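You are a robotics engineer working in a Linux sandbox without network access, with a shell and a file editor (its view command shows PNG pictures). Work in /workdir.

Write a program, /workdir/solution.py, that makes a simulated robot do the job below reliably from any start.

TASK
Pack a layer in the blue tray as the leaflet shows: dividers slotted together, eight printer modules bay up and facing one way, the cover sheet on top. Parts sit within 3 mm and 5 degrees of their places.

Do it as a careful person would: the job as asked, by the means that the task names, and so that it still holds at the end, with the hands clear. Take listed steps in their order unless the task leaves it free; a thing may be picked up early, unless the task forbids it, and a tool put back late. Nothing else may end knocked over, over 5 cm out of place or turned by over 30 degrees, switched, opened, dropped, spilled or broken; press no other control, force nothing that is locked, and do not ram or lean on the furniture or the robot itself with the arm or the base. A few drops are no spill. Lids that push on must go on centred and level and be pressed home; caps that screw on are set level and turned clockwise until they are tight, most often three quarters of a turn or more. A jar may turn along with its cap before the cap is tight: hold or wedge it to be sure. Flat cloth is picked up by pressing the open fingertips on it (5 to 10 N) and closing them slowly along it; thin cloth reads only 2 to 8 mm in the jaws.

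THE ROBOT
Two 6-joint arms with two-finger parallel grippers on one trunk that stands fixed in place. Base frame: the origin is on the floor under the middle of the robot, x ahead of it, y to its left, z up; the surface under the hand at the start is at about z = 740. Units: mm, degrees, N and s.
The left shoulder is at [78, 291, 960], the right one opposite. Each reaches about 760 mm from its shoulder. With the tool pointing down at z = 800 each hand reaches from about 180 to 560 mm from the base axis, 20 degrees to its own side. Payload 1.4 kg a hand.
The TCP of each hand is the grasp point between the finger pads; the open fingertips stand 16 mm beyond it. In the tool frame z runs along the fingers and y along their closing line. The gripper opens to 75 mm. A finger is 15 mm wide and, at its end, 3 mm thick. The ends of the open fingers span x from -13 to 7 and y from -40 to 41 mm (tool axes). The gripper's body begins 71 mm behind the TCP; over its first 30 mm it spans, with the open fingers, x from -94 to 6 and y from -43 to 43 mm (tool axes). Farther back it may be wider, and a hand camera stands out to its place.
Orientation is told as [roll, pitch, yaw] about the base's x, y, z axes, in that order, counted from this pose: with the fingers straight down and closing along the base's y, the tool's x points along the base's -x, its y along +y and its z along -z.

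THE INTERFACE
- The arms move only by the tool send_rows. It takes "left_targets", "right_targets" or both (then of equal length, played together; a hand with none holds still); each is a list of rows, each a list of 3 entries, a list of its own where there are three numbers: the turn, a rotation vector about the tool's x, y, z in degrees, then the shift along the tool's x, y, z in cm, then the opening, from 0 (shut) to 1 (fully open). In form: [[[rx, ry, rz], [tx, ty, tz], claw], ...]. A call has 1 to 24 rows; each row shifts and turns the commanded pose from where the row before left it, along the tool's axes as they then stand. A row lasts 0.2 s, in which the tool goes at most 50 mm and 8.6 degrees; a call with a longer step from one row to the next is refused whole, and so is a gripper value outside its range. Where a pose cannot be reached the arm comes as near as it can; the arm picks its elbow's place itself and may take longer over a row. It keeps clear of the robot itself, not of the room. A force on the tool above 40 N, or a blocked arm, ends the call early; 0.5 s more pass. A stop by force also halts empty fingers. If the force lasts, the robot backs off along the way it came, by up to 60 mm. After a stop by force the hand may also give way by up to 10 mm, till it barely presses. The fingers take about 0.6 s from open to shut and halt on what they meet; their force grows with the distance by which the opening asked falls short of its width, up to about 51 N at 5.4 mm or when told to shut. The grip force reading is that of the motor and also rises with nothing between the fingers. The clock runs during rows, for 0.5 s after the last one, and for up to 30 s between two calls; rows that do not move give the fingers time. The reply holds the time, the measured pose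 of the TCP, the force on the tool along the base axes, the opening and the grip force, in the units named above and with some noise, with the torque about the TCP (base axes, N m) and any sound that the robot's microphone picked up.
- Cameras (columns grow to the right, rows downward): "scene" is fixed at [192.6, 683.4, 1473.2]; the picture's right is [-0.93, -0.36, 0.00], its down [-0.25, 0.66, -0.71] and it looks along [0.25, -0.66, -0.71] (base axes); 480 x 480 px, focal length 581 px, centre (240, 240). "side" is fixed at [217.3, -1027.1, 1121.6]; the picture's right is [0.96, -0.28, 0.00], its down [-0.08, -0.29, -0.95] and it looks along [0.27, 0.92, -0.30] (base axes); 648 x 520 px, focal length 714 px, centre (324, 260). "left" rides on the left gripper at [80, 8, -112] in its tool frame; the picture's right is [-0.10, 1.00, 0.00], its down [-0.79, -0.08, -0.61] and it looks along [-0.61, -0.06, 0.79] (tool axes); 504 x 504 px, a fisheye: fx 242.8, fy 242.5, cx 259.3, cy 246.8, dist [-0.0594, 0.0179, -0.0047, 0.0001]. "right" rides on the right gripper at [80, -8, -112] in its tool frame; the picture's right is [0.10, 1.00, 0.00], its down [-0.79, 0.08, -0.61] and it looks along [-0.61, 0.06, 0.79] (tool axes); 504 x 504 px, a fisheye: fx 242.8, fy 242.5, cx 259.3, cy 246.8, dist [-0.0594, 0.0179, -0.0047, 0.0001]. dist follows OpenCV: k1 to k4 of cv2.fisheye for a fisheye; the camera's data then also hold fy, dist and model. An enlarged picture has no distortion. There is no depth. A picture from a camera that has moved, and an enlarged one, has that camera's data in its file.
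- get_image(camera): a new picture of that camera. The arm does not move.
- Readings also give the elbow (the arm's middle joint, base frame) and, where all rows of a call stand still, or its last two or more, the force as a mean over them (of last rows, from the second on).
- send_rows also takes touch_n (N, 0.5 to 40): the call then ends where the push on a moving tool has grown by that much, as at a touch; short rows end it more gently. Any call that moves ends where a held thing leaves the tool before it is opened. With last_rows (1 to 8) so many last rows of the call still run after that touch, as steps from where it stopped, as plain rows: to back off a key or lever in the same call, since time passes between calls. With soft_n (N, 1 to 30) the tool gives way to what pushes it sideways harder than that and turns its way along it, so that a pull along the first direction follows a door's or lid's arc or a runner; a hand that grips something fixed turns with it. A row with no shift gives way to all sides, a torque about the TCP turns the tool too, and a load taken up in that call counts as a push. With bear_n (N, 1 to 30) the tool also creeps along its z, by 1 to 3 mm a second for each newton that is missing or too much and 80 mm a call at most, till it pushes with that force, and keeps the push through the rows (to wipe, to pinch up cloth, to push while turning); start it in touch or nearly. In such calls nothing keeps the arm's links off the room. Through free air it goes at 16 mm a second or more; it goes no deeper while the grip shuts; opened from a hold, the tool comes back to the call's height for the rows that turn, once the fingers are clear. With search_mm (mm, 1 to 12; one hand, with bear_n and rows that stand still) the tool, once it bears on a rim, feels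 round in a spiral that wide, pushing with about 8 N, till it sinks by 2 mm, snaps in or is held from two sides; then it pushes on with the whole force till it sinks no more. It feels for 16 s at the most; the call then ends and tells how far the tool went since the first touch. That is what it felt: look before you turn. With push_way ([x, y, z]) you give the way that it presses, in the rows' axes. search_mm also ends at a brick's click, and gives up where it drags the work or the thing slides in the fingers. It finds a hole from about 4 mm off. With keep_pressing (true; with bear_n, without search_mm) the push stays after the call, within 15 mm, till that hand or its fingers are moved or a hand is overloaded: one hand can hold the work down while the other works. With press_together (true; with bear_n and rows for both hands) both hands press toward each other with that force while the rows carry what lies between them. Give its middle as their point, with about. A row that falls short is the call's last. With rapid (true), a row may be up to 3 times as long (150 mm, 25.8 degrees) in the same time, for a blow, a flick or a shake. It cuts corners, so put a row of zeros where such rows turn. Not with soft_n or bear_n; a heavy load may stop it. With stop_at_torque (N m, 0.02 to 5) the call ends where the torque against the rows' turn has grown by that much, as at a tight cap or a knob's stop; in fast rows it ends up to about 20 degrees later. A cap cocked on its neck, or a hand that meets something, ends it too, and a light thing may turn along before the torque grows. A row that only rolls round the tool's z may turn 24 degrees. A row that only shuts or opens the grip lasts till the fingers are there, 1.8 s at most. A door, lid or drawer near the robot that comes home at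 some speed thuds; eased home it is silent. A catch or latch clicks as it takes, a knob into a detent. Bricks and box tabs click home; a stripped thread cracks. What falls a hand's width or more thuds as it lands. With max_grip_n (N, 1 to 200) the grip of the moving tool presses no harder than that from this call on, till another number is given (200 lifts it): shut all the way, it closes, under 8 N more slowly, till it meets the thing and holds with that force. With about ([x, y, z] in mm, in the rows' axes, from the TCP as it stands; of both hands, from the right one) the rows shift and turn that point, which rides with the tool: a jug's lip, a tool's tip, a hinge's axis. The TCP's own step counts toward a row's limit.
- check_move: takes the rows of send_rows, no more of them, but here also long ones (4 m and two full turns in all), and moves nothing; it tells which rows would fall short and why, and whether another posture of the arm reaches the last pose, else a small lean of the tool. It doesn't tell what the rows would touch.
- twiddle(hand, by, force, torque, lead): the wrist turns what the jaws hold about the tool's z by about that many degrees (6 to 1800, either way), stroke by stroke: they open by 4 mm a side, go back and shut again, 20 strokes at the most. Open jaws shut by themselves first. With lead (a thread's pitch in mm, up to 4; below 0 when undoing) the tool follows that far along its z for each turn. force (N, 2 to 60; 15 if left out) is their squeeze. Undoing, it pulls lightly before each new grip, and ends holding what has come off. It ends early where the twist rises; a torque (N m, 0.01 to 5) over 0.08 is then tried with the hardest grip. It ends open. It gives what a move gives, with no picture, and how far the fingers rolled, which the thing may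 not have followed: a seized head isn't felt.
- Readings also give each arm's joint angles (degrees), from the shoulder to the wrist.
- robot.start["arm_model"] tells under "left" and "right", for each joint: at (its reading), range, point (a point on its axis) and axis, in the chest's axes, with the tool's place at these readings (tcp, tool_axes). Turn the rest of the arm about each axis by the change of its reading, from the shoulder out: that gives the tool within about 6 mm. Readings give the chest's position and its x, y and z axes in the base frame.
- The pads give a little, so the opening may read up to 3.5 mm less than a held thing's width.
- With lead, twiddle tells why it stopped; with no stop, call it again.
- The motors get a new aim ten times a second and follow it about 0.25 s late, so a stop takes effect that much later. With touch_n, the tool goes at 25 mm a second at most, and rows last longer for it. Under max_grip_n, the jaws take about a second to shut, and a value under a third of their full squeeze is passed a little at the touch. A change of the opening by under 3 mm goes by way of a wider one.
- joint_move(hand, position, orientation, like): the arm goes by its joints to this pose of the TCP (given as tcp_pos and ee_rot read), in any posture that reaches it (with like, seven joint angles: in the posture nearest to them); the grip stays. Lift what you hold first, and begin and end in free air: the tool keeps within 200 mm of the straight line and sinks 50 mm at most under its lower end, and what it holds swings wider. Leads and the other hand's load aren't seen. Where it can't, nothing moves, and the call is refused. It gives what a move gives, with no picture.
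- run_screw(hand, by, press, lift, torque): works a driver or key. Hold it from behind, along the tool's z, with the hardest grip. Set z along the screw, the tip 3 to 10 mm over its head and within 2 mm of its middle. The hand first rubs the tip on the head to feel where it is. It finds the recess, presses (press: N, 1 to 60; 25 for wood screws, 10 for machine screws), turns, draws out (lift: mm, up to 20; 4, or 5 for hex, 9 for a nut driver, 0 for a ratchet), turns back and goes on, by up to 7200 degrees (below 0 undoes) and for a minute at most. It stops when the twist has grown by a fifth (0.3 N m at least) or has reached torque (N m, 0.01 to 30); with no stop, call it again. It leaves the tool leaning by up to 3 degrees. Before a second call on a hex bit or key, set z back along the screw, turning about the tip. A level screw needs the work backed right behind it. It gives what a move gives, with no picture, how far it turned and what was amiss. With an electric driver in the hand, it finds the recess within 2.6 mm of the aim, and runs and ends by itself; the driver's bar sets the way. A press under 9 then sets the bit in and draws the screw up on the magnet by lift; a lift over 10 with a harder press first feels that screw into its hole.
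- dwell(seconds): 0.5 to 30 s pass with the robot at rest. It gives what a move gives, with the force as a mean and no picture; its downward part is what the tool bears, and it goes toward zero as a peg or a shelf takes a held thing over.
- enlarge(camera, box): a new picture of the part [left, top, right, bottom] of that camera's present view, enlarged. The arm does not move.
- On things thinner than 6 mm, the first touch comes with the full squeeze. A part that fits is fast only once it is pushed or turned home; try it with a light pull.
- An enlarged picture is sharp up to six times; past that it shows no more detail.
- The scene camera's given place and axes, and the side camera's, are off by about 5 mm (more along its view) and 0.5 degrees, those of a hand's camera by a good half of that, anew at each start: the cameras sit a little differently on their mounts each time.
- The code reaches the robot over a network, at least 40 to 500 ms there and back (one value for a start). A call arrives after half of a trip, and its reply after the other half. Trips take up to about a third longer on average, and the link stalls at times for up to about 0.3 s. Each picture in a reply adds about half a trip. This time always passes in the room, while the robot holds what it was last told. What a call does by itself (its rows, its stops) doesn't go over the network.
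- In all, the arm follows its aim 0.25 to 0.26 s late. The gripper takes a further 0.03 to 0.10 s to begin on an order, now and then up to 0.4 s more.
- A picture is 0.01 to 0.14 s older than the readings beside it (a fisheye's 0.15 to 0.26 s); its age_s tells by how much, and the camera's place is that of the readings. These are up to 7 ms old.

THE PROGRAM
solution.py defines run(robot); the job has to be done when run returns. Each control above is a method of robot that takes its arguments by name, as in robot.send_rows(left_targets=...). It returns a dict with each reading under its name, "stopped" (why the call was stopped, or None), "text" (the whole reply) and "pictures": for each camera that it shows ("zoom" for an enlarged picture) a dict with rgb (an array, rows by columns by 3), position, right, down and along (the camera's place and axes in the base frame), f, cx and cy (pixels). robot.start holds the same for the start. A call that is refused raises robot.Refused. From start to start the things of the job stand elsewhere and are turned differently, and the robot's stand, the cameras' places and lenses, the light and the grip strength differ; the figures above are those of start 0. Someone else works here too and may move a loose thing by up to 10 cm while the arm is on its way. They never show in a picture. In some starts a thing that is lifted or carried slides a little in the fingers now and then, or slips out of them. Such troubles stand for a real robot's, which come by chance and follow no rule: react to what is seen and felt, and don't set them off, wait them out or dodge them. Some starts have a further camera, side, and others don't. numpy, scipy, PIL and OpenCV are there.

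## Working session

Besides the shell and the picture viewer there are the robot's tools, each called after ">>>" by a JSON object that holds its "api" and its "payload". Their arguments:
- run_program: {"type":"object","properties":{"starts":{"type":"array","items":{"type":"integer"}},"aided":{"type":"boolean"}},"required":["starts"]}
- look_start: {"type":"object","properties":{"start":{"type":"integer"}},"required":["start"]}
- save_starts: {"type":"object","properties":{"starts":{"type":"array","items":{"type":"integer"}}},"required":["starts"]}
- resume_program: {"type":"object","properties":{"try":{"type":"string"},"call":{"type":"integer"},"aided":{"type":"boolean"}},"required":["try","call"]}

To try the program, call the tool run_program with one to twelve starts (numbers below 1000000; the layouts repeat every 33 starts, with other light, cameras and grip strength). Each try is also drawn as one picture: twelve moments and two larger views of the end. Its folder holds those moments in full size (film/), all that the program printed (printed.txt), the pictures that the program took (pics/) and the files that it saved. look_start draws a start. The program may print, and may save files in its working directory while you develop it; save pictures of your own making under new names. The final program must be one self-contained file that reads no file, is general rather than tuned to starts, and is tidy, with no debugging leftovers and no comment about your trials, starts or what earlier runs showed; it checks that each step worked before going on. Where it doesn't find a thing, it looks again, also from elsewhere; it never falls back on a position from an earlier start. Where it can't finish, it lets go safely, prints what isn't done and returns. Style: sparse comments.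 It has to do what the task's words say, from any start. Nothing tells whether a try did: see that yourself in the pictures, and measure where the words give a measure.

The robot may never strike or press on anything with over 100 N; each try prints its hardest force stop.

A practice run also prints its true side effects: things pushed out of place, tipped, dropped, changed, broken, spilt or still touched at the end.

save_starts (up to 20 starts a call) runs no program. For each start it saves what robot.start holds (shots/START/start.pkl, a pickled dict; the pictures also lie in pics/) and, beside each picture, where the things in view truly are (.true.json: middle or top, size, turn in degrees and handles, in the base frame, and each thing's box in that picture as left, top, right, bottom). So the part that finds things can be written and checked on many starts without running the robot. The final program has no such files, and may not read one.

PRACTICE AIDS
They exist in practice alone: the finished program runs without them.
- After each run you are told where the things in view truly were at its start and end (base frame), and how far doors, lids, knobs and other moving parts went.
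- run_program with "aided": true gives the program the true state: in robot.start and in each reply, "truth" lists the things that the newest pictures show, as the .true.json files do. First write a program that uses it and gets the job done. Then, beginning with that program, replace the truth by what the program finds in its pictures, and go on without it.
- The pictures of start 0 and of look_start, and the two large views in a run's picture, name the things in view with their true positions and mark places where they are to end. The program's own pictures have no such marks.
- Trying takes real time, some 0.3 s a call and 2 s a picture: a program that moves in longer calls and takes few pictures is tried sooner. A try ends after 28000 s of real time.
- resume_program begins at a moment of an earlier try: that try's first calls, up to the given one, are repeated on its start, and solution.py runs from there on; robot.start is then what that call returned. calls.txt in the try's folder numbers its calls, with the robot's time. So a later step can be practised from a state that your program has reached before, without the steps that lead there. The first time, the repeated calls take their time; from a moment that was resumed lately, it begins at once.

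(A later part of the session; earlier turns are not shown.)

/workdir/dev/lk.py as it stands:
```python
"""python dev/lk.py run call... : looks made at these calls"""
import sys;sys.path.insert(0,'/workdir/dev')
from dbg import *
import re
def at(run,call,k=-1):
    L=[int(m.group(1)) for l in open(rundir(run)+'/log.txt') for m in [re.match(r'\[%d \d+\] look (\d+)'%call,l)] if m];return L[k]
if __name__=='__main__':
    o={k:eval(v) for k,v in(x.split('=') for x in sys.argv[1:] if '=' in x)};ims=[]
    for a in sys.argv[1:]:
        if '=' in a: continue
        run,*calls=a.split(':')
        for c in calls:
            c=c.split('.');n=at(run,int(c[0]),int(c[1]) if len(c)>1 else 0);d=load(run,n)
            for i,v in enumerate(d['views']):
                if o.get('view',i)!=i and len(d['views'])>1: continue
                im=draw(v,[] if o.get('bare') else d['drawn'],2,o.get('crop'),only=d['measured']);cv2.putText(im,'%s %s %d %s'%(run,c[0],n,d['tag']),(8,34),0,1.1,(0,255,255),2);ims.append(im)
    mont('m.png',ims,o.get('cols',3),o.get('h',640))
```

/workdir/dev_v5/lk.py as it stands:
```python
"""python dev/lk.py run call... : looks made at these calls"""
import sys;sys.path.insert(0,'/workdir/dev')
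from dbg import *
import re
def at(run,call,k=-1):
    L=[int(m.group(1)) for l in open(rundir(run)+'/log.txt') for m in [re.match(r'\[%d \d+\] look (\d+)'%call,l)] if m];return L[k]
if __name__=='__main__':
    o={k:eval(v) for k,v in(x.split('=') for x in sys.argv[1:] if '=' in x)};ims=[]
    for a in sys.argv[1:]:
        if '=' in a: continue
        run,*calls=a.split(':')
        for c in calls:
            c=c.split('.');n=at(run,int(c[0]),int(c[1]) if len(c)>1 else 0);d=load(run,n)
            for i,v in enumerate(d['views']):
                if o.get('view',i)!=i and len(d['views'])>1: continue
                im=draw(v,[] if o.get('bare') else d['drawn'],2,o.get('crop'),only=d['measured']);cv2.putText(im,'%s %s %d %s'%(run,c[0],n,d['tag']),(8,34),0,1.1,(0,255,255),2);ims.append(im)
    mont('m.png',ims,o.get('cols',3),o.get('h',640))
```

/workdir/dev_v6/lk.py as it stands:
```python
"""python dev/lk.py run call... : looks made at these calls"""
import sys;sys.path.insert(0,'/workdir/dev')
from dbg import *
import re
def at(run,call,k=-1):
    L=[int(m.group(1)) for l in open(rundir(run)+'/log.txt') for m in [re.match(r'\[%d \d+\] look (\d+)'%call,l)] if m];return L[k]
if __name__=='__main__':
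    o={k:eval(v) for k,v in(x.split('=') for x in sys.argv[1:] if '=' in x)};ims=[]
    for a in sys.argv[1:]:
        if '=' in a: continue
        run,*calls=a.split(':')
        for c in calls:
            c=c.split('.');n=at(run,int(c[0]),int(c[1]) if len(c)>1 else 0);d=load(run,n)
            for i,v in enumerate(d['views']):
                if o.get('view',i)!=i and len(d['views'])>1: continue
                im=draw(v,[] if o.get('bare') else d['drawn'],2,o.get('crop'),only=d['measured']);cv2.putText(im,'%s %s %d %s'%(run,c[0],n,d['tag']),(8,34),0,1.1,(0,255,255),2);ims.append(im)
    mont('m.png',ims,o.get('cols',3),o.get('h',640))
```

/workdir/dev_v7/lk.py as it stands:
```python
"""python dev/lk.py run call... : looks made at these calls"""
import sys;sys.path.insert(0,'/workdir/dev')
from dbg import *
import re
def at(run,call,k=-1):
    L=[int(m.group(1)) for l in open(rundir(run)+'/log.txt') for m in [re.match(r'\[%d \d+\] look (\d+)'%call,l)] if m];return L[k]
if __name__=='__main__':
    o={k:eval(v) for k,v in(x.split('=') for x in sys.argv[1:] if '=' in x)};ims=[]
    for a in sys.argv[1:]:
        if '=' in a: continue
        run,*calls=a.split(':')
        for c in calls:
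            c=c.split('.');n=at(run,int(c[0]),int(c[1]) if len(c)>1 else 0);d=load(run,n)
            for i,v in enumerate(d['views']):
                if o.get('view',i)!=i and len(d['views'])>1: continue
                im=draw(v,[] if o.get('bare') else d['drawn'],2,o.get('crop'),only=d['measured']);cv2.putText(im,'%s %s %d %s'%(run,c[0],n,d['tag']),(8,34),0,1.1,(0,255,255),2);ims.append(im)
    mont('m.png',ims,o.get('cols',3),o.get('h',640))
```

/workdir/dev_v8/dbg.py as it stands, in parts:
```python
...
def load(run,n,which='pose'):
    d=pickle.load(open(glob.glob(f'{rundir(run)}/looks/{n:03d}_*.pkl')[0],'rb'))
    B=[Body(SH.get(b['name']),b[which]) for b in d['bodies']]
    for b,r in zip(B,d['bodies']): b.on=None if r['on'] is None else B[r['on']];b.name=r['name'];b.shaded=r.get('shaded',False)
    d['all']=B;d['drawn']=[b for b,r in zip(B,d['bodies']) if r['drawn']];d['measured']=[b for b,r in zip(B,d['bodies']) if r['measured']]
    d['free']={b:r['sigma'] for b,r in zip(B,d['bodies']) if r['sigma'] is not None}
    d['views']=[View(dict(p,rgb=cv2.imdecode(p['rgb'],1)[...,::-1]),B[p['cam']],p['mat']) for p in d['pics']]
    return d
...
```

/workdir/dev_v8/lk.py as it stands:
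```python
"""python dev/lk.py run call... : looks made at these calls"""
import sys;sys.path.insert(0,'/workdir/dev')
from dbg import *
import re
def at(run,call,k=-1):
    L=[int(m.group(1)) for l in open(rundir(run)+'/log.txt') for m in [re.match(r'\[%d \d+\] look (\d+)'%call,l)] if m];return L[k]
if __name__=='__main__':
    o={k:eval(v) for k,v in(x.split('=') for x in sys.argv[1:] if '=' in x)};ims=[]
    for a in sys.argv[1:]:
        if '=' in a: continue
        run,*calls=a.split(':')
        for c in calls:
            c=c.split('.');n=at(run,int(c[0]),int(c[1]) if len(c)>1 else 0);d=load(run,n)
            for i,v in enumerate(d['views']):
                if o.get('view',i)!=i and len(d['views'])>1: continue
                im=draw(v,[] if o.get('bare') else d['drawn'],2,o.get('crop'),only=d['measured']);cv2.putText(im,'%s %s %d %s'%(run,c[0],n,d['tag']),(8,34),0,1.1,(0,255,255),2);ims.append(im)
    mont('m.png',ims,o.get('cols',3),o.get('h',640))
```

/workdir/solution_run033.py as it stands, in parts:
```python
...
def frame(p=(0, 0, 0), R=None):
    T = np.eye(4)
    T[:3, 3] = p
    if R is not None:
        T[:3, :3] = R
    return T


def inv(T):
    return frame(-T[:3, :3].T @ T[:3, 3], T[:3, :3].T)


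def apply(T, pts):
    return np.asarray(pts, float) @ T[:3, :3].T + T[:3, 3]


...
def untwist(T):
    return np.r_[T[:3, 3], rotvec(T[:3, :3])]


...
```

View /workdir/m.png

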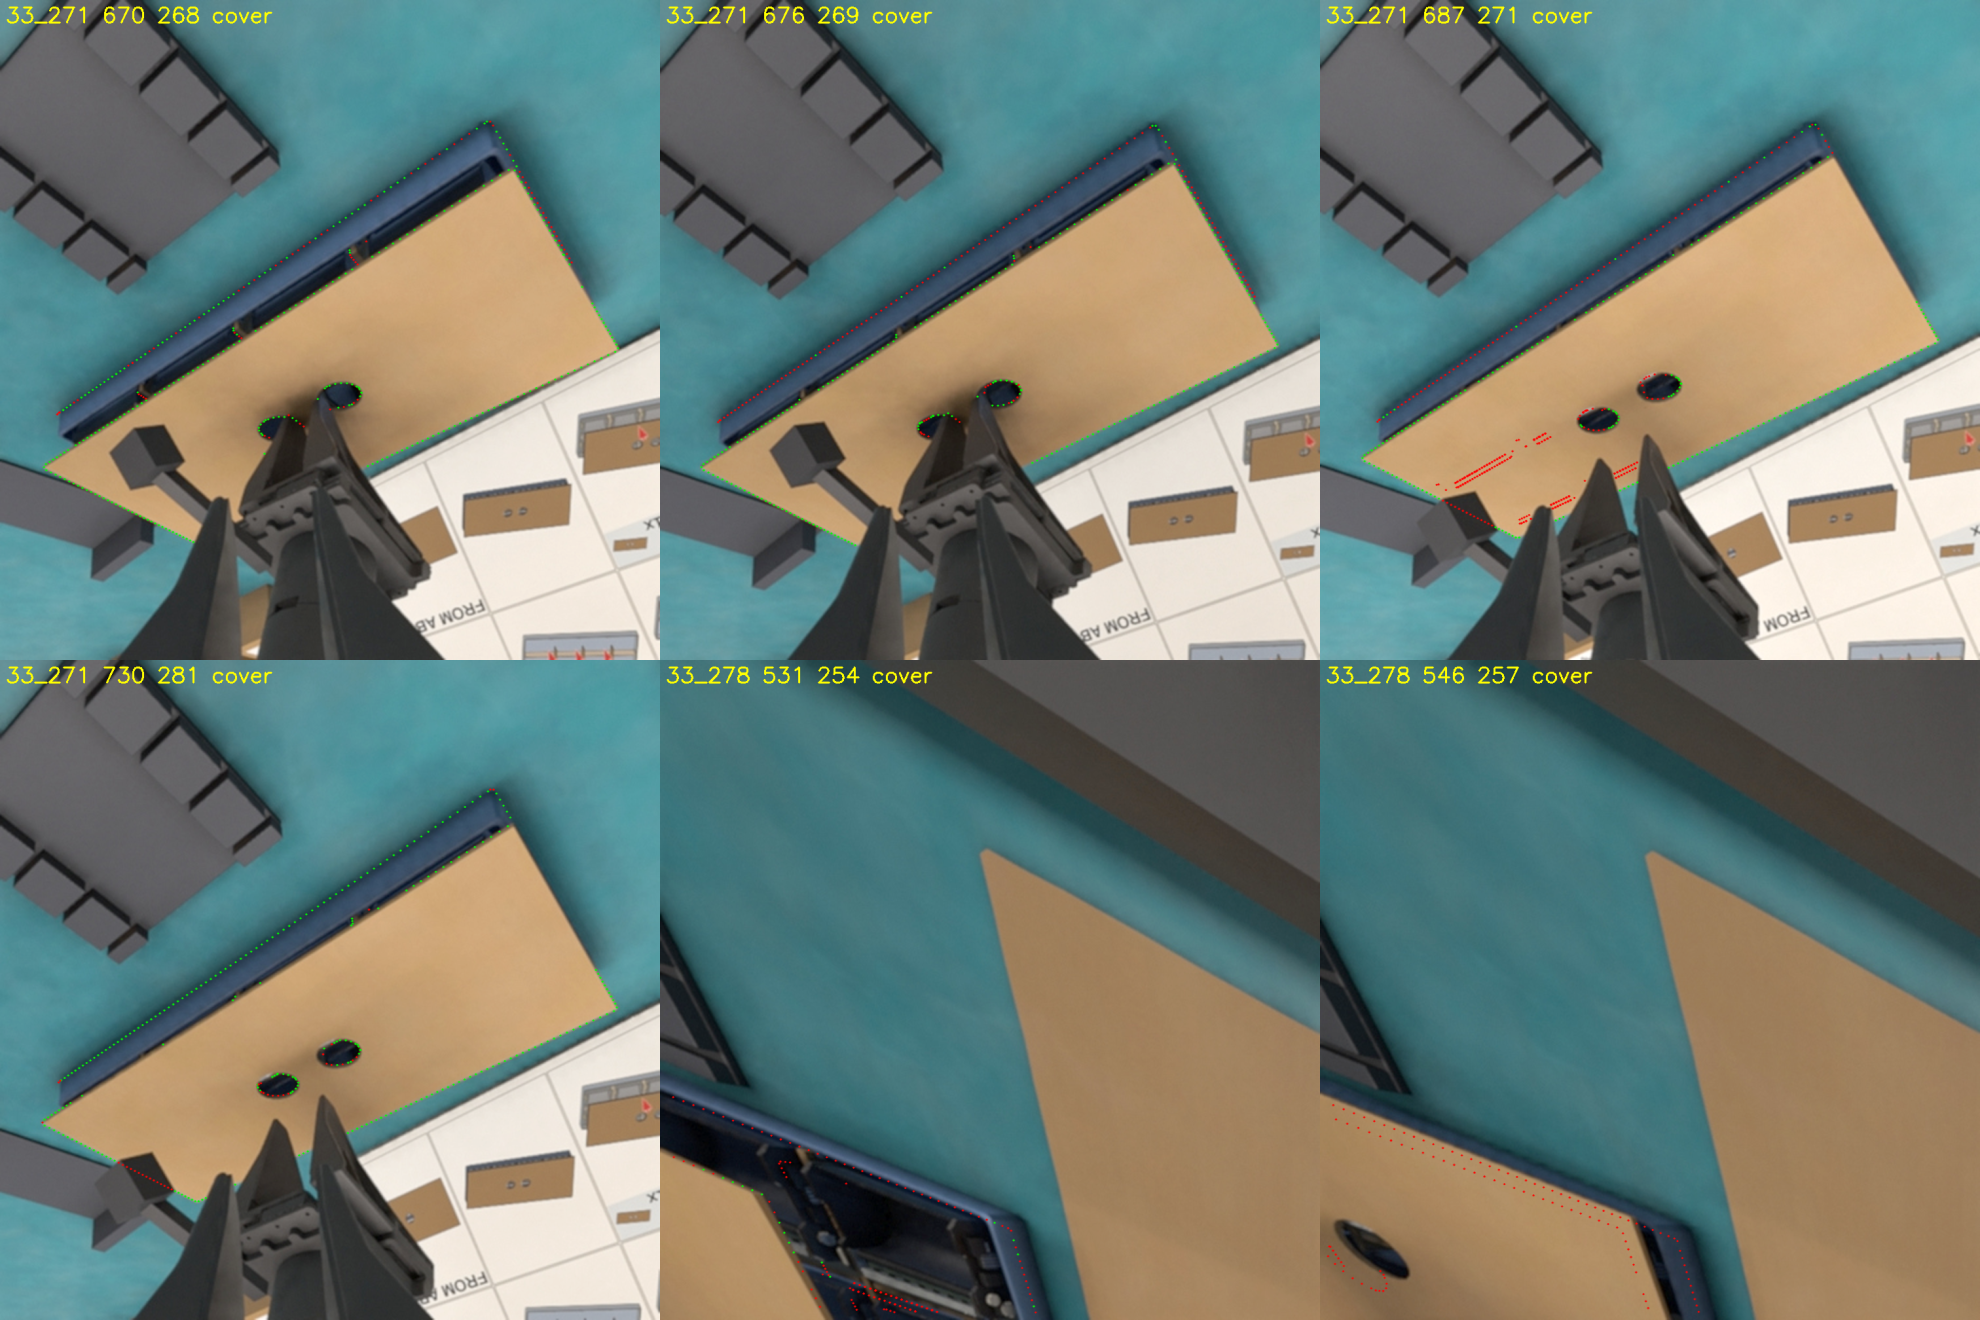

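```bash
cd /workdir; ./tr 33 278 520 533; sed -n '524,532p' runs/033_start278/calls.txt | cut -c1-150; awk '/^\[(66[0-9]|67[0-9]|68[0-9]) /,0' runs/033_start271/log.txt | head -60 | cut -c1-150; cat dev/kin.py | sed -n 95,201p
```

```text
[520 940] gripped 19.0 [0.44 -0.29 -0.41 -0.05 0.11 0.16] [0.87 0.95 0.96] vs truth [-15.28 -11.28 -0.5] yaw -1.7 tilt 0
[524 949] vantage left 460 38 128
[531 962] cover [0.16 2.84 41.36 -4.35 -10.46 1.09] [0.75 0.81 0.91] [0.47 0.45 0.38] [-1. 0. 83.]/-179/10
524 948.9 s send_rows
525 952.5 s send_rows
526 953.5 s get_image
527 953.9 s enlarge
528 958.8 s send_rows
529 961.6 s send_rows
530 962.4 s get_image
531 963.3 s enlarge
532 967.5 s send_rows
[661 1008] vantage left 510 38 138
[664 1012] look 266  
      TRAY [0.84 0.93 0.94]/801 moved [-0.51 -0.29 -0.    0.   -0.   -0.15] sd [2.75 2.71 0.   0.   0.   0.72] 
      PALM [0. 0. 0.]/0 moved [-2.27 -1.05  0.23 -0.36  0.12  0.19] sd [2.45 3.88 1.49 0.34 0.12 0.63]
[667 1016] look 267 cover 
      TRAY [0.77 0.94 0.91]/410 moved [-0.1  -0.31 -0.    0.   -0.    0.02] sd [0.13 0.12 0.   0.   0.   0.05] 
      PALM [0. 0. 0.]/0 moved [-3.03  2.6   0.7  -0.07  0.21  0.07] sd [0.15 0.21 0.22 0.11 0.11 0.07] 
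      COVER [0.88 0.94 0.91]/452 moved [ 0.34  0.03 -0.27  0.07 -0.02  0.11] sd [0.22 0.15 0.17 0.13 0.06 0.07]
[667 1016]    cover [ 3.4  -1.44 42.8   0.76 -0.01  0.07] [0.88 0.94 0.91] [0.77 0.94 0.91] [-4.  1. 80.]/-180/0
[670 1021] look 268 cover 
      TRAY [0.41 0.87 0.69]/229 moved [-0.12 -0.29 -0.    0.   -0.    0.02] sd [0.16 0.14 0.   0.   0.   0.05] 
      PALM [0. 0. 0.]/0 moved [ 0.03 -0.77  1.04 -0.03  0.03 -0.01] sd [0.14 0.23 0.29 0.1  0.14 0.06] 
      COVER [0.86 0.96 0.89]/457 moved [ 0.18  0.    0.01 -0.08  0.05  0.  ] sd [0.23 0.16 0.2  0.14 0.06 0.06]
[670 1021]    cover [ 0.45 -0.98  8.83 -0.15  0.06  0.12] [0.86 0.96 0.89] [0.41 0.87 0.69] [-1. -0. 47.]/-180/0
[671 1024]       nudge [ 0.    0.83  0.   -0.32  0.   -0.22] did [ 0.03  0.77  0.02 -0.52 -0.07 -0.24] miss [-0.74  1.66 -6.83  0.18 -0.14 -0.31] -> [
[672 1026]       nudge [0.   0.   0.   0.   0.1  0.12] did [ 0.02  0.01  0.03 -0.05  0.17  0.18] miss [-0.53  1.45 -0.76 -0.07 -0.5   0.06] -> [-1.14 
[673 1027]       nudge [0.   0.   0.   0.   0.   0.05] did [-0.03 -0.    0.   -0.02  0.04  0.02] miss [-1.13  1.01 -0.53 -0.13 -0.35 -0.34] -> [-1.15 
[674 1029]       nudge [ 0.    0.    0.    0.3  -0.07 -0.18] did [-0.02 -0.    0.01  0.53 -0.31 -0.29] miss [-1.15  1.11 -0.55 -0.12 -0.32 -0.37] -> [
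[676 1029] look 269 cover 
      TRAY [0.23 0.57 0.26]/218 moved [-0.16 -0.35 -0.    0.   -0.    0.01] sd [0.18 0.16 0.   0.   0.   0.05] 
      PALM [0. 0. 0.]/0 moved [-0.06  0.21  1.23  0.01 -0.19  0.16] sd [0.15 0.34 0.33 0.11 0.13 0.06] 
      COVER [0.91 0.96 0.94]/457 moved [-0.27  0.01 -0.06 -0.04 -0.03  0.04] sd [0.31 0.13 0.15 0.11 0.06 0.07]
[676 1029]    cover [-1.23  0.13  1.03  0.21  0.44 -0.26] [0.91 0.96 0.94] [0.23 0.57 0.26] [ 1. -2. 41.]/179/1
[677 1032]       nudge [ 0.   -0.16  0.    0.    0.34  0.  ] did [ 0.01  0.   -0.03 -0.02  0.21 -0.01] miss [ 2.04 -0.19  0.97 -0.26 -1.1   0.65] -> [
[678 1034]       nudge [0.   0.   0.   0.   0.24 0.  ] did [-0.03 -0.02  0.   -0.01  0.09  0.02] miss [ 1.38 -0.09  0.86 -0.27 -0.85  0.59] -> [ 1.   
[679 1035]       nudge [0.   0.   0.   0.   0.17 0.  ] did [-0.   -0.01  0.01 -0.01  0.09  0.  ] miss [ 1.   -0.21  0.77 -0.3  -0.65  0.51] -> [ 0.58 
[681 1035] look 270 cover 
      TRAY [0.65 0.56 0.3 ]/195 moved [-0.07 -0.28 -0.    0.   -0.   -0.  ] sd [0.18 0.16 0.   0.   0.   0.05] 
      PALM [0. 0. 0.]/0 moved [ 0.42  0.2   0.58 -0.06  0.07  0.08] sd [0.15 0.4  0.34 0.13 0.14 0.07] 
      COVER [0.85 0.97 0.94]/421 moved [-0.09 -0.03 -0.06  0.01 -0.01  0.01] sd [0.32 0.14 0.16 0.12 0.06 0.07]
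[681 1035]    cover [-0.3   0.14  0.49  0.35  0.08 -0.21] [0.85 0.97 0.94] [0.65 0.56 0.3 ] [ 0. -2. 41.]/179/0
[687 1044] look 271 cover 
      TRAY [0.19 0.23 0.04]/637 moved [-0.04 -0.34 -0.    0.    0.   -0.  ] sd [0.19 0.17 0.   0.   0.   0.05] 
      PALM [0. 0. 0.]/0 moved [ 1.25  1.   -0.03 -0.16 -0.02 -0.18] sd [0.19 0.39 0.33 0.14 0.14 0.07] 
      COVER [0.83 0.89 0.86]/505 moved [-0.06  0.13 -3.87 -0.29 -0.42  0.14] sd [0.31 0.2  0.27 0.1  0.11 0.1 ]
[687 1044]    cover [-0.4   0.35 -3.41  0.09 -0.35 -0.09] [0.83 0.89 0.86] [0.19 0.23 0.04] [ 0. -2. 37.]/179/0
[687 1044] TROUBLE place_cover () the cover or the tray was lost from sight
[691 1052] look 272 find 
      COVER [0.9  0.85 0.9 ]/290 moved [ 1.7   0.77 -0.    0.   -0.    0.2 ] sd [1.52 1.53 0.   0.   0.   0.31] 
      PALM [0. 0. 0.]/0 moved [-0.03 -0.04 -0.05  0.18 -0.07 -0.03] sd [1.43 1.48 0.55 0.13 0.11 0.29]
[693 1055] look 273 holes 
      COVER [0.81 0.82 0.86]/254 moved [0.35 0.31 0.   0.   0.   0.02] sd [1.21 1.22 0.   0.   0.   0.29] 
      PALM [0. 0. 0.]/0 moved [-0.12 -0.19  0.32 -0.1  -0.02  0.02] sd [1.15 1.2  0.45 0.12 0.11 0.26]
[694 1057]       nudge [ 0.    0.41  0.    0.    0.16 -0.07] did [ 0.    0.23  0.03 -0.11  0.4  -0.07] miss [ 1.36 -0.14  0.78  0.06  0.14  0.05] -> [
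[696 1060]    gripped 18.6 [ 0.17 -0.31 -0.69 -0.03  0.06  0.02] [0.81 0.82 0.86] vs truth [-6.59 -1.66 -4.39] yaw -0.1 tilt 0
[698 1062] look 274 held 
      COVER [0.68 0.96 0.84]/228 moved [-0.12  0.31  0.16 -0.08  0.01  0.04] sd [0.32 0.17 0.21 0.15 0.07 0.07]
[700 1068] vantage left 510 38 138
[703 1071] look 275  
      TRAY [0.84 0.94 0.94]/831 moved [-0.15 -0.07 -0.    0.   -0.   -0.09] sd [2.75 2.71 0.   0.   0.   0.72] 
      PALM [0. 0. 0.]/0 moved [-0.94 -0.37 -0.58 -0.35  0.18  0.08] sd [2.44 3.88 1.5  0.35 0.12 0.63]
[706 1075] look 276 cover 
      TRAY [0.79 0.93 0.84]/399 moved [-0.    0.16 -0.   -0.   -0.    0.05] sd [0.12 0.11 0.   0.   0.   0.05] 
      PALM [0. 0. 0.]/0 moved [-1.95  2.98 -0.39 -0.08  0.33  0.14] sd [0.15 0.21 0.21 0.1  0.1  0.07] 
      COVER [0.9  0.94 0.92]/454 moved [-0.05  0.01 -0.02  0.06 -0.04  0.05] sd [0.22 0.14 0.17 0.12 0.06 0.07]
[706 1075]    cover [ 4.06  0.1  43.07  0.73  0.23  0.14] [0.9  0.94 0.92] [0.79 0.93 0.84] [-4. -0. 80.]/-180/1
[709 1081] look 277 cover 
      TRAY [0.64 0.95 0.88]/246 moved [-0.01  0.16  0.   -0.   -0.    0.04] sd [0.13 0.11 0.   0.   0.   0.05] 
      PALM [0. 0. 0.]/0 moved [-2.03 -2.65  0.54  0.04  0.03  0.21] sd [0.13 0.27 0.27 0.1  0.13 0.06] 
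      COVER [0.91 0.97 0.91]/450 moved [-0.08 -0.02 -0.03 -0.1   0.01 -0.01] sd [0.25 0.16 0.18 0.13 0.06 0.07]

def wrap(a):
    return (a + 180.0) % 360.0 - 180.0


def yaw_of(T):
    return math.degrees(math.atan2(T[1, 0], T[0, 0]))


def rpy_frame(p, rpy):
    return frame(p, rz(rpy[2]) @ ry(rpy[1]) @ rx(rpy[0]) @ DOWN)


UPPER, FORE, FORE_ANGLE, WRIST = 264.0, math.hypot(245, 60), math.degrees(math.atan2(60, 245)), 74.0
TCP_FROM_WRIST = np.array([44.0, 0.0, 166.3])
Q_LOW = np.array([-110.0, -25, 14, -88, -88, -118])
Q_HIGH = np.array([110.0, 118, 175, 88, 88, 118])


def root(side):
    return np.array([60.0, 300.0 if side == "left" else -300.0, 960.0])


def chain(side, q):
    """Shoulder, elbow, wrist joint, wrist centre and tool frame for joint angles q."""
    R1 = rz(q[0])
    shoulder = root(side) + R1 @ [20.0, 0, 0]
    elbow = shoulder + R1 @ ry(q[1]) @ [0, 0, UPPER]
    joint4 = elbow + R1 @ ry(q[1] + q[2] - 90) @ [245.0, 0, 60.0]
    R4 = R1 @ ry(q[1] + q[2] + q[3] - 180)
    wrist = joint4 + R4 @ [0, 0, -WRIST]
    R = R4 @ rx(q[4]) @ rz(q[5]) @ DOWN
    return shoulder, elbow, joint4, wrist, frame(wrist + R @ TCP_FROM_WRIST, R)


def fk(side, q):
    return chain(side, q)[4]


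def ik(side, T):
    """Joint angles for a tool frame, or None beyond the arm's length; limits are not applied."""
    w = T[:3, 3] - T[:3, :3] @ TCP_FROM_WRIST - root(side)
    q1 = math.degrees(math.atan2(w[1], w[0]))
    M = rz(-q1) @ T[:3, :3] @ DOWN
    pitch = math.atan2(M[0, 2], M[2, 2])
    q5 = -math.degrees(math.asin(max(-1.0, min(1.0, M[1, 2]))))
    q6 = math.degrees(math.atan2(M[1, 0], M[1, 1]))
    r = math.hypot(w[0], w[1]) - 20.0 + WRIST * math.sin(pitch)
    h = w[2] + WRIST * math.cos(pitch)
    c = (r * r + h * h - UPPER ** 2 - FORE ** 2) / (2 * UPPER * FORE)
    if abs(c) > 1:
        return None
    bend = math.acos(c)
    q2 = math.degrees(math.atan2(r, h) - math.atan2(FORE * math.sin(bend), UPPER + FORE * c))
    q3 = math.degrees(bend) + FORE_ANGLE
    return np.array([q1, q2, q3, wrap(math.degrees(pitch) + 180 - q2 - q3), q5, q6])


def margin(q):
    return -1.0 if q is None else float(min((q - Q_LOW).min(), (Q_HIGH - q).min()))


HAND_BALLS = np.array([(-8, 0, 21, 44), (-21, 0, -24, 71), (-28, 0, -53, 83), (-79, 0, -76, 78), (-44, 0, -170, 77),
                       (84, 0, -129, 36)], float)


def stand_gap(side, T):
    """How far a hand stays outside the zone round the robot's stand in which it would be held back."""
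    x, y, z = apply(T, HAND_BALLS[:, :3]).T
    plate = np.array([x - 141, np.abs(y) - 405, z - 851, 777 - z])
    column = np.array([np.hypot(x - root(side)[0], y - root(side)[1]) - 35, z - 980])
    mast = np.array([np.hypot(x, y) - 70])
    gaps = [np.linalg.norm(np.maximum(d, 0), axis=0) + np.minimum(d.max(0), 0) for d in (plate, column, mast)]
    return float((np.min(gaps, 0) - HAND_BALLS[:, 3]).min())


def skeleton(side, q):
    shoulder, elbow, joint4, wrist, T = chain(side, q)
    links = [np.linspace(a, b, 5)[1:] for a, b in ((shoulder, elbow), (elbow, joint4))]
    return np.vstack(links + [apply(T, HAND_BALLS[:, :3])])


def apart(a, b):
    return float(np.linalg.norm(a[:, None] - b, axis=2).min())


def jacobian(side, q):
    """Tool shift (mm) and turn (degrees), base axes, per degree of each joint."""
    shoulder, elbow, joint4, wrist, T = chain(side, q)
    R1 = rz(q[0])
    R4 = R1 @ ry(q[1] + q[2] + q[3] - 180)
    axes = np.array([[0, 0, 1.0], R1[:, 1], R1[:, 1], R1[:, 1], R4[:, 0], -T[:3, 2]])
    points = np.array([root(side), shoulder, elbow, joint4, wrist, wrist])
    return np.vstack([np.radians(np.cross(axes, T[:3, 3] - points)).T, axes.T])


def read_joints(side, reply):
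    """Joint angles, refined with the finer TCP reading."""
    a = reply[side + "_joint angles"]
    s = -1.0 if side == "left" else 1.0
    q = np.array([s * a[0], a[1], a[3], a[4], -s * (a[5] - 90), -s * a[6]])
    T = fk(side, q)
    M = rpy_frame(reply[side + "_tcp_pos"], reply[side + "_ee_rot"])
    w = np.array([0.4] * 3 + [1.0] * 3)
    A = np.vstack([jacobian(side, q) * w[:, None], np.eye(6)])
    b = np.r_[np.r_[M[:3, 3] - T[:3, 3], rotvec(M[:3, :3] @ T[:3, :3].T)] * w, np.zeros(6)]
    return q + np.linalg.lstsq(A, b, rcond=None)[0]
```

```bash
cd /workdir; cat > dev/x22.py <<'E'
import sys;sys.path.insert(0,'/workdir/dev')
from dbg import *
for s in sys.argv[2:]:
    print('==',s);ref=None
    for f in sorted(glob.glob(f'runs/{sys.argv[1]}_start{s}/looks/*_cover.pkl')):
        d=pickle.load(open(f,'rb'));p=d['pics'][1];T=frame(p['position'],np.array([p['right'],p['down'],p['along']]).T)
        if ref is None: ref=T
        tray=[b for b in d['bodies'] if b['name']=='TRAY'][0]
        c=apply(inv(ref),tray['pose'][:3,3])
        print(d['call'],'cam',untwist(inv(ref)@T),'at tray',apply(T,c)-apply(ref,c),'tray moved',untwist(inv(tray['before'])@tray['pose'])[:2])
E
python dev/x22.py 033 271 268 273 274 281
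```

```text
== 271
667 cam [0. 0. 0. 0. 0. 0.] at tray [0. 0. 0.] tray moved [-0.1  -0.31]
670 cam [ 0.08  0.12  0.02 -0.05 -0.    0.  ] at tray [ 0.3  -0.25  0.39] tray moved [-0.12 -0.29]
676 cam [ 0.08  0.12  0.02 -0.12  0.01  0.01] at tray [ 0.64 -0.52  0.93] tray moved [-0.16 -0.35]
681 cam [ 0.16  0.23  0.05 -0.17  0.    0.01] at tray [ 0.94 -0.76  1.33] tray moved [-0.07 -0.28]
687 cam [ 0.17  0.47  0.1  -0.22  0.    0.02] at tray [ 1.24 -1.11  1.91] tray moved [-0.04 -0.34]
706 cam [ 0.69 -0.85 -1.9  -0.6  -0.01 -0.1 ] at tray [ 1.22 -1.07  4.1 ] tray moved [-0.    0.16]
709 cam [ 0.68 -1.   -1.99 -0.59 -0.01 -0.09] at tray [ 1.06 -0.94  3.9 ] tray moved [-0.01  0.16]
715 cam [ 0.68 -1.   -1.99 -0.58 -0.02 -0.09] at tray [ 1.   -0.92  3.82] tray moved [-0.    0.17]
718 cam [ 0.67 -1.09 -1.95 -0.57 -0.02 -0.09] at tray [ 0.98 -0.91  3.72] tray moved [-0.03  0.19]
724 cam [ 0.6  -1.11 -2.02 -0.56 -0.02 -0.08] at tray [ 0.78 -0.88  3.64] tray moved [-0.    0.17]
730 cam [ 0.66 -1.15 -2.08 -0.56 -0.03 -0.08] at tray [ 0.79 -0.81  3.64] tray moved [0.01 0.13]
== 268
571 cam [0. 0. 0. 0. 0. 0.] at tray [0. 0. 0.] tray moved [-0.22 -0.27]
574 cam [ 0.    0.    0.   -0.    0.01  0.  ] at tray [0.04 0.05 0.04] tray moved [-0.19 -0.17]
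580 cam [-0.08 -0.02 -0.06 -0.01  0.02  0.01] at tray [0.07 0.05 0.09] tray moved [-0.11 -0.15]
586 cam [-0.01 -0.06 -0.13 -0.02  0.02  0.01] at tray [0.14 0.21 0.15] tray moved [-0.05 -0.03]
592 cam [-0.08  0.01 -0.23 -0.02  0.04  0.02] at tray [0.15 0.26 0.29] tray moved [-0.01 -0.01]
== 273
598 cam [0. 0. 0. 0. 0. 0.] at tray [0. 0. 0.] tray moved [-0.08 -0.21]
601 cam [ 0.07  0.03  0.07 -0.01  0.   -0.  ] at tray [ 0.17 -0.02  0.08] tray moved [-0.07 -0.16]
607 cam [ 0.07  0.12  0.03 -0.03  0.   -0.  ] at tray [ 0.2  -0.1   0.27] tray moved [-0.08 -0.28]
613 cam [ 0.    0.09 -0.04 -0.03 -0.02  0.01] at tray [ 0.02 -0.24  0.27] tray moved [-0.05 -0.11]
== 274
678 cam [0. 0. 0. 0. 0. 0.] at tray [0. 0. 0.] tray moved [-0.02 -0.26]
681 cam [-0.    0.05  0.13 -0.    0.   -0.  ] at tray [ 0.15 -0.1   0.  ] tray moved [-0.02 -0.13]
687 cam [ 0.06  0.17  0.17 -0.    0.01  0.  ] at tray [ 0.25 -0.05  0.1 ] tray moved [ 0.03 -0.09]
693 cam [0.13 0.2  0.23 0.   0.01 0.  ] at tray [0.35 0.   0.05] tray moved [ 0.01 -0.12]
== 281
633 cam [0. 0. 0. 0. 0. 0.] at tray [0. 0. 0.] tray moved [ 0.01 -0.15]
636 cam [ 0.06 -0.12 -0.04  0.02  0.01 -0.  ] at tray [-0.03  0.22 -0.23] tray moved [ 0.08 -0.09]
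642 cam [ 0.19 -0.27 -0.15  0.04  0.02 -0.01] at tray [-0.03  0.53 -0.45] tray moved [0.21 0.02]
648 cam [ 0.19 -0.32  0.01  0.03  0.   -0.02] at tray [-0.02  0.33 -0.47] tray moved [0.17 0.03]
654 cam [ 0.18 -0.36 -0.12  0.03  0.01 -0.03] at tray [-0.1   0.48 -0.51] tray moved [ 0.18 -0.07]
661 cam [ 0.25 -0.39 -0.19  0.03  0.02 -0.03] at tray [-0.05  0.57 -0.47] tray moved [ 0.16 -0.14]
668 cam [ 0.39 -0.4  -0.2   0.01  0.02 -0.03] at tray [ 0.1   0.64 -0.4 ] tray moved [ 0.16 -0.2 ]
675 cam [ 0.39 -0.4  -0.2  -0.    0.03 -0.04] at tray [ 0.16  0.62 -0.28] tray moved [ 0.15 -0.15]
686 cam [ 0.46 -0.33 -0.3  -0.03  0.03 -0.04] at tray [0.24 0.62 0.02] tray moved [ 0.06 -0.31]
```

```bash
cd /workdir; ./tr 33 280 484 500 | grep -v nudge; echo; ./tr 33 267 186 200| grep -v nudge; echo; ./tr 33 268 458 490| grep -v nudge; python dev/lk.py 33_280:467:472:483 cols=3 h=640
```

```text
[484 881] MOVE 7 left cell 0 [431.22 -144.6 811.11] -88.5 grip 3.1 0 [432.18 -146.12 760.]
[487 883] held [-33.08 -1.14 12.21] [-0.1 -0.25 -0.03 0.06 -0.01 -0.49] [0.71 0.86 0.93]
[491 890] watch [0.14 -1.18 2.07 0.21 0.2 -0.06] in hand [-0.04 -0. -0.06 0.31 -0.02 0.11] [0.68 0.72 0.99] [0.56 0.65 0.71]
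[491 890] tips 4.53 1.5
[497 899] bay 0.6815985
[497 899] packed 7 [-0.01 -0.52 0.19 0.3 -0.13 -1.09] moved [-0.36 0.85] [0.95 0.94 0.98] [123. -35. 20.]/0/0 [41. -34. 20.]/0/0 [123. 37. 20.]/0/0 [40. 35. 20.]/0/0 [-41. -36. 20.]/1/0 [-41. 34. 20.]/0/0 [-122
[497 899] STEP checking the modules
[497 899] overlook right 70.72 203.97 [-4.14 56.24 50.8 73.89 -2.75 6.62]

[186 289] ends steer [0.74 -2.44 3.16 0.62 -2. 12.02] [0.97 0.99 0.99] [0.96 1. 0.99]
[186 289] steer 1.1 [0.02 -0.4] [0.56 1.69 -0.11 -0.47 -1.16 -0.59]
[190 294] ends steer [1.13 -2.4 4.42 0.98 -2.57 14.42] [0.97 0.99 0.99] [0.96 0.99 0.99]
[190 294] steer 1.1 [0.02 -0.4] [0.11 0.86 -0.91 -0.62 -0.54 -0.11]
[193 299] ends dip [0.6 0.38 -2.59 0.6 0.26 -3.15] [0.98 0.99 0.99] [0.93 0.99 0.98]
[196 304] ends dip [0.34 -6.06 -4.18 0.33 -6.13 -5.44] [0.96 0.99 0.99] [0.96 0.99 0.98]
[196 304] TRY L0
[196 304] TROUBLE place_divider (0,) a place is out of the right arm's reach
[200 310] vantage left 460 38 138

[460 661] packed 6 [-0.14 -0.26 0.06 0.12 -0.2 -0.58] moved [0.24 -0.79] [0.81 0.98 0.97] [122. 37. 20.]/0/0 [40. 35. 20.]/0/0 [-41. 36. 20.]/-1/0 [39. -35. 20.]/0/0 [-123. 34. 20.]/-1/0 [123. -35. 20.]/1/0 [-4
[460 661] STEP module 8
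[460 661] MOVE 7 left relay 17.76 [222.4 351.38 760.85] 89.59 grip 3.5 2.5 [295. 70. 756.5]
[463 669] vantage left 360 74 -162.44
[466 674] lift 1.78
[466 674] candidate [218.64 351.74] True 0.88 21.09 vs truth [-7.36 7.74 1.89] yaw 0.7 tilt 26
[467 674] bay 0.4870832
[467 674] lift 1.28
[467 674] candidate [219.05 352.11] False 0.94 24.54 vs truth [-6.95 8.11 2.28] yaw 0.8 tilt 26
[468 674] candidate [265.9 640.88] False 0.0 0.0 vs truth [39.9 296.88 -2.] yaw -81.5 tilt 26
[468 674] TROUBLE fill_cell (7,) a module was not where it had been
[468 674] MOVE 7 left relay 31.84 [218.64 351.74 759.89] 89.66 grip 3.5 2.5 [310. 70. 756.5]
[471 682] vantage left 360 74 -161.94
[474 686] lift 1.14
[474 686] candidate [218.45 351.93] True 0.84 19.33 vs truth [-7.55 7.93 1.13] yaw 0.8 tilt 26
[475 686] bay 0.76616114
[475 686] bay 0.76900154
[475 686] lift 0.62
[475 686] candidate [219. 351.96] False 0.92 23.85 vs truth [-7. 7.96 1.91] yaw 0.7 tilt 26
[476 686] candidate [262.14 641.24] False 0.0 0.0 vs truth [36.14 297.24 -2.] yaw -81.5 tilt 26
[476 686] TROUBLE fill_cell (7,) a module was not where it had been
[476 686] MOVE 7 left relay 19.14 [218.45 351.93 759.13] 89.79 grip 1.6 19.14 [310. 70. 756.5]
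[479 698] lift 3.23
[479 698] at module [-0.12 -1.76 1.55 -6.52 -0.96 -0.55] [0.92 0.96 0.98] vs truth [-6.41 7.8 3.18] yaw 0.6 tilt 26
[482 703] gripped 3.4 [-0.04 -0.79 0.62 0.11 0.09 -0.33]
[484 704] held [-15.44 -27.18 2.73] [0.66 -1.79 -6.05 -11.23 -0.05 -0.47] [0.83 0.87 0.95]
[488 716] held [-15.18 -27.09 2.47] [-0.34 -0.02 0.61 0.85 0.19 0.15] [0.95 0.98 0.98]
```

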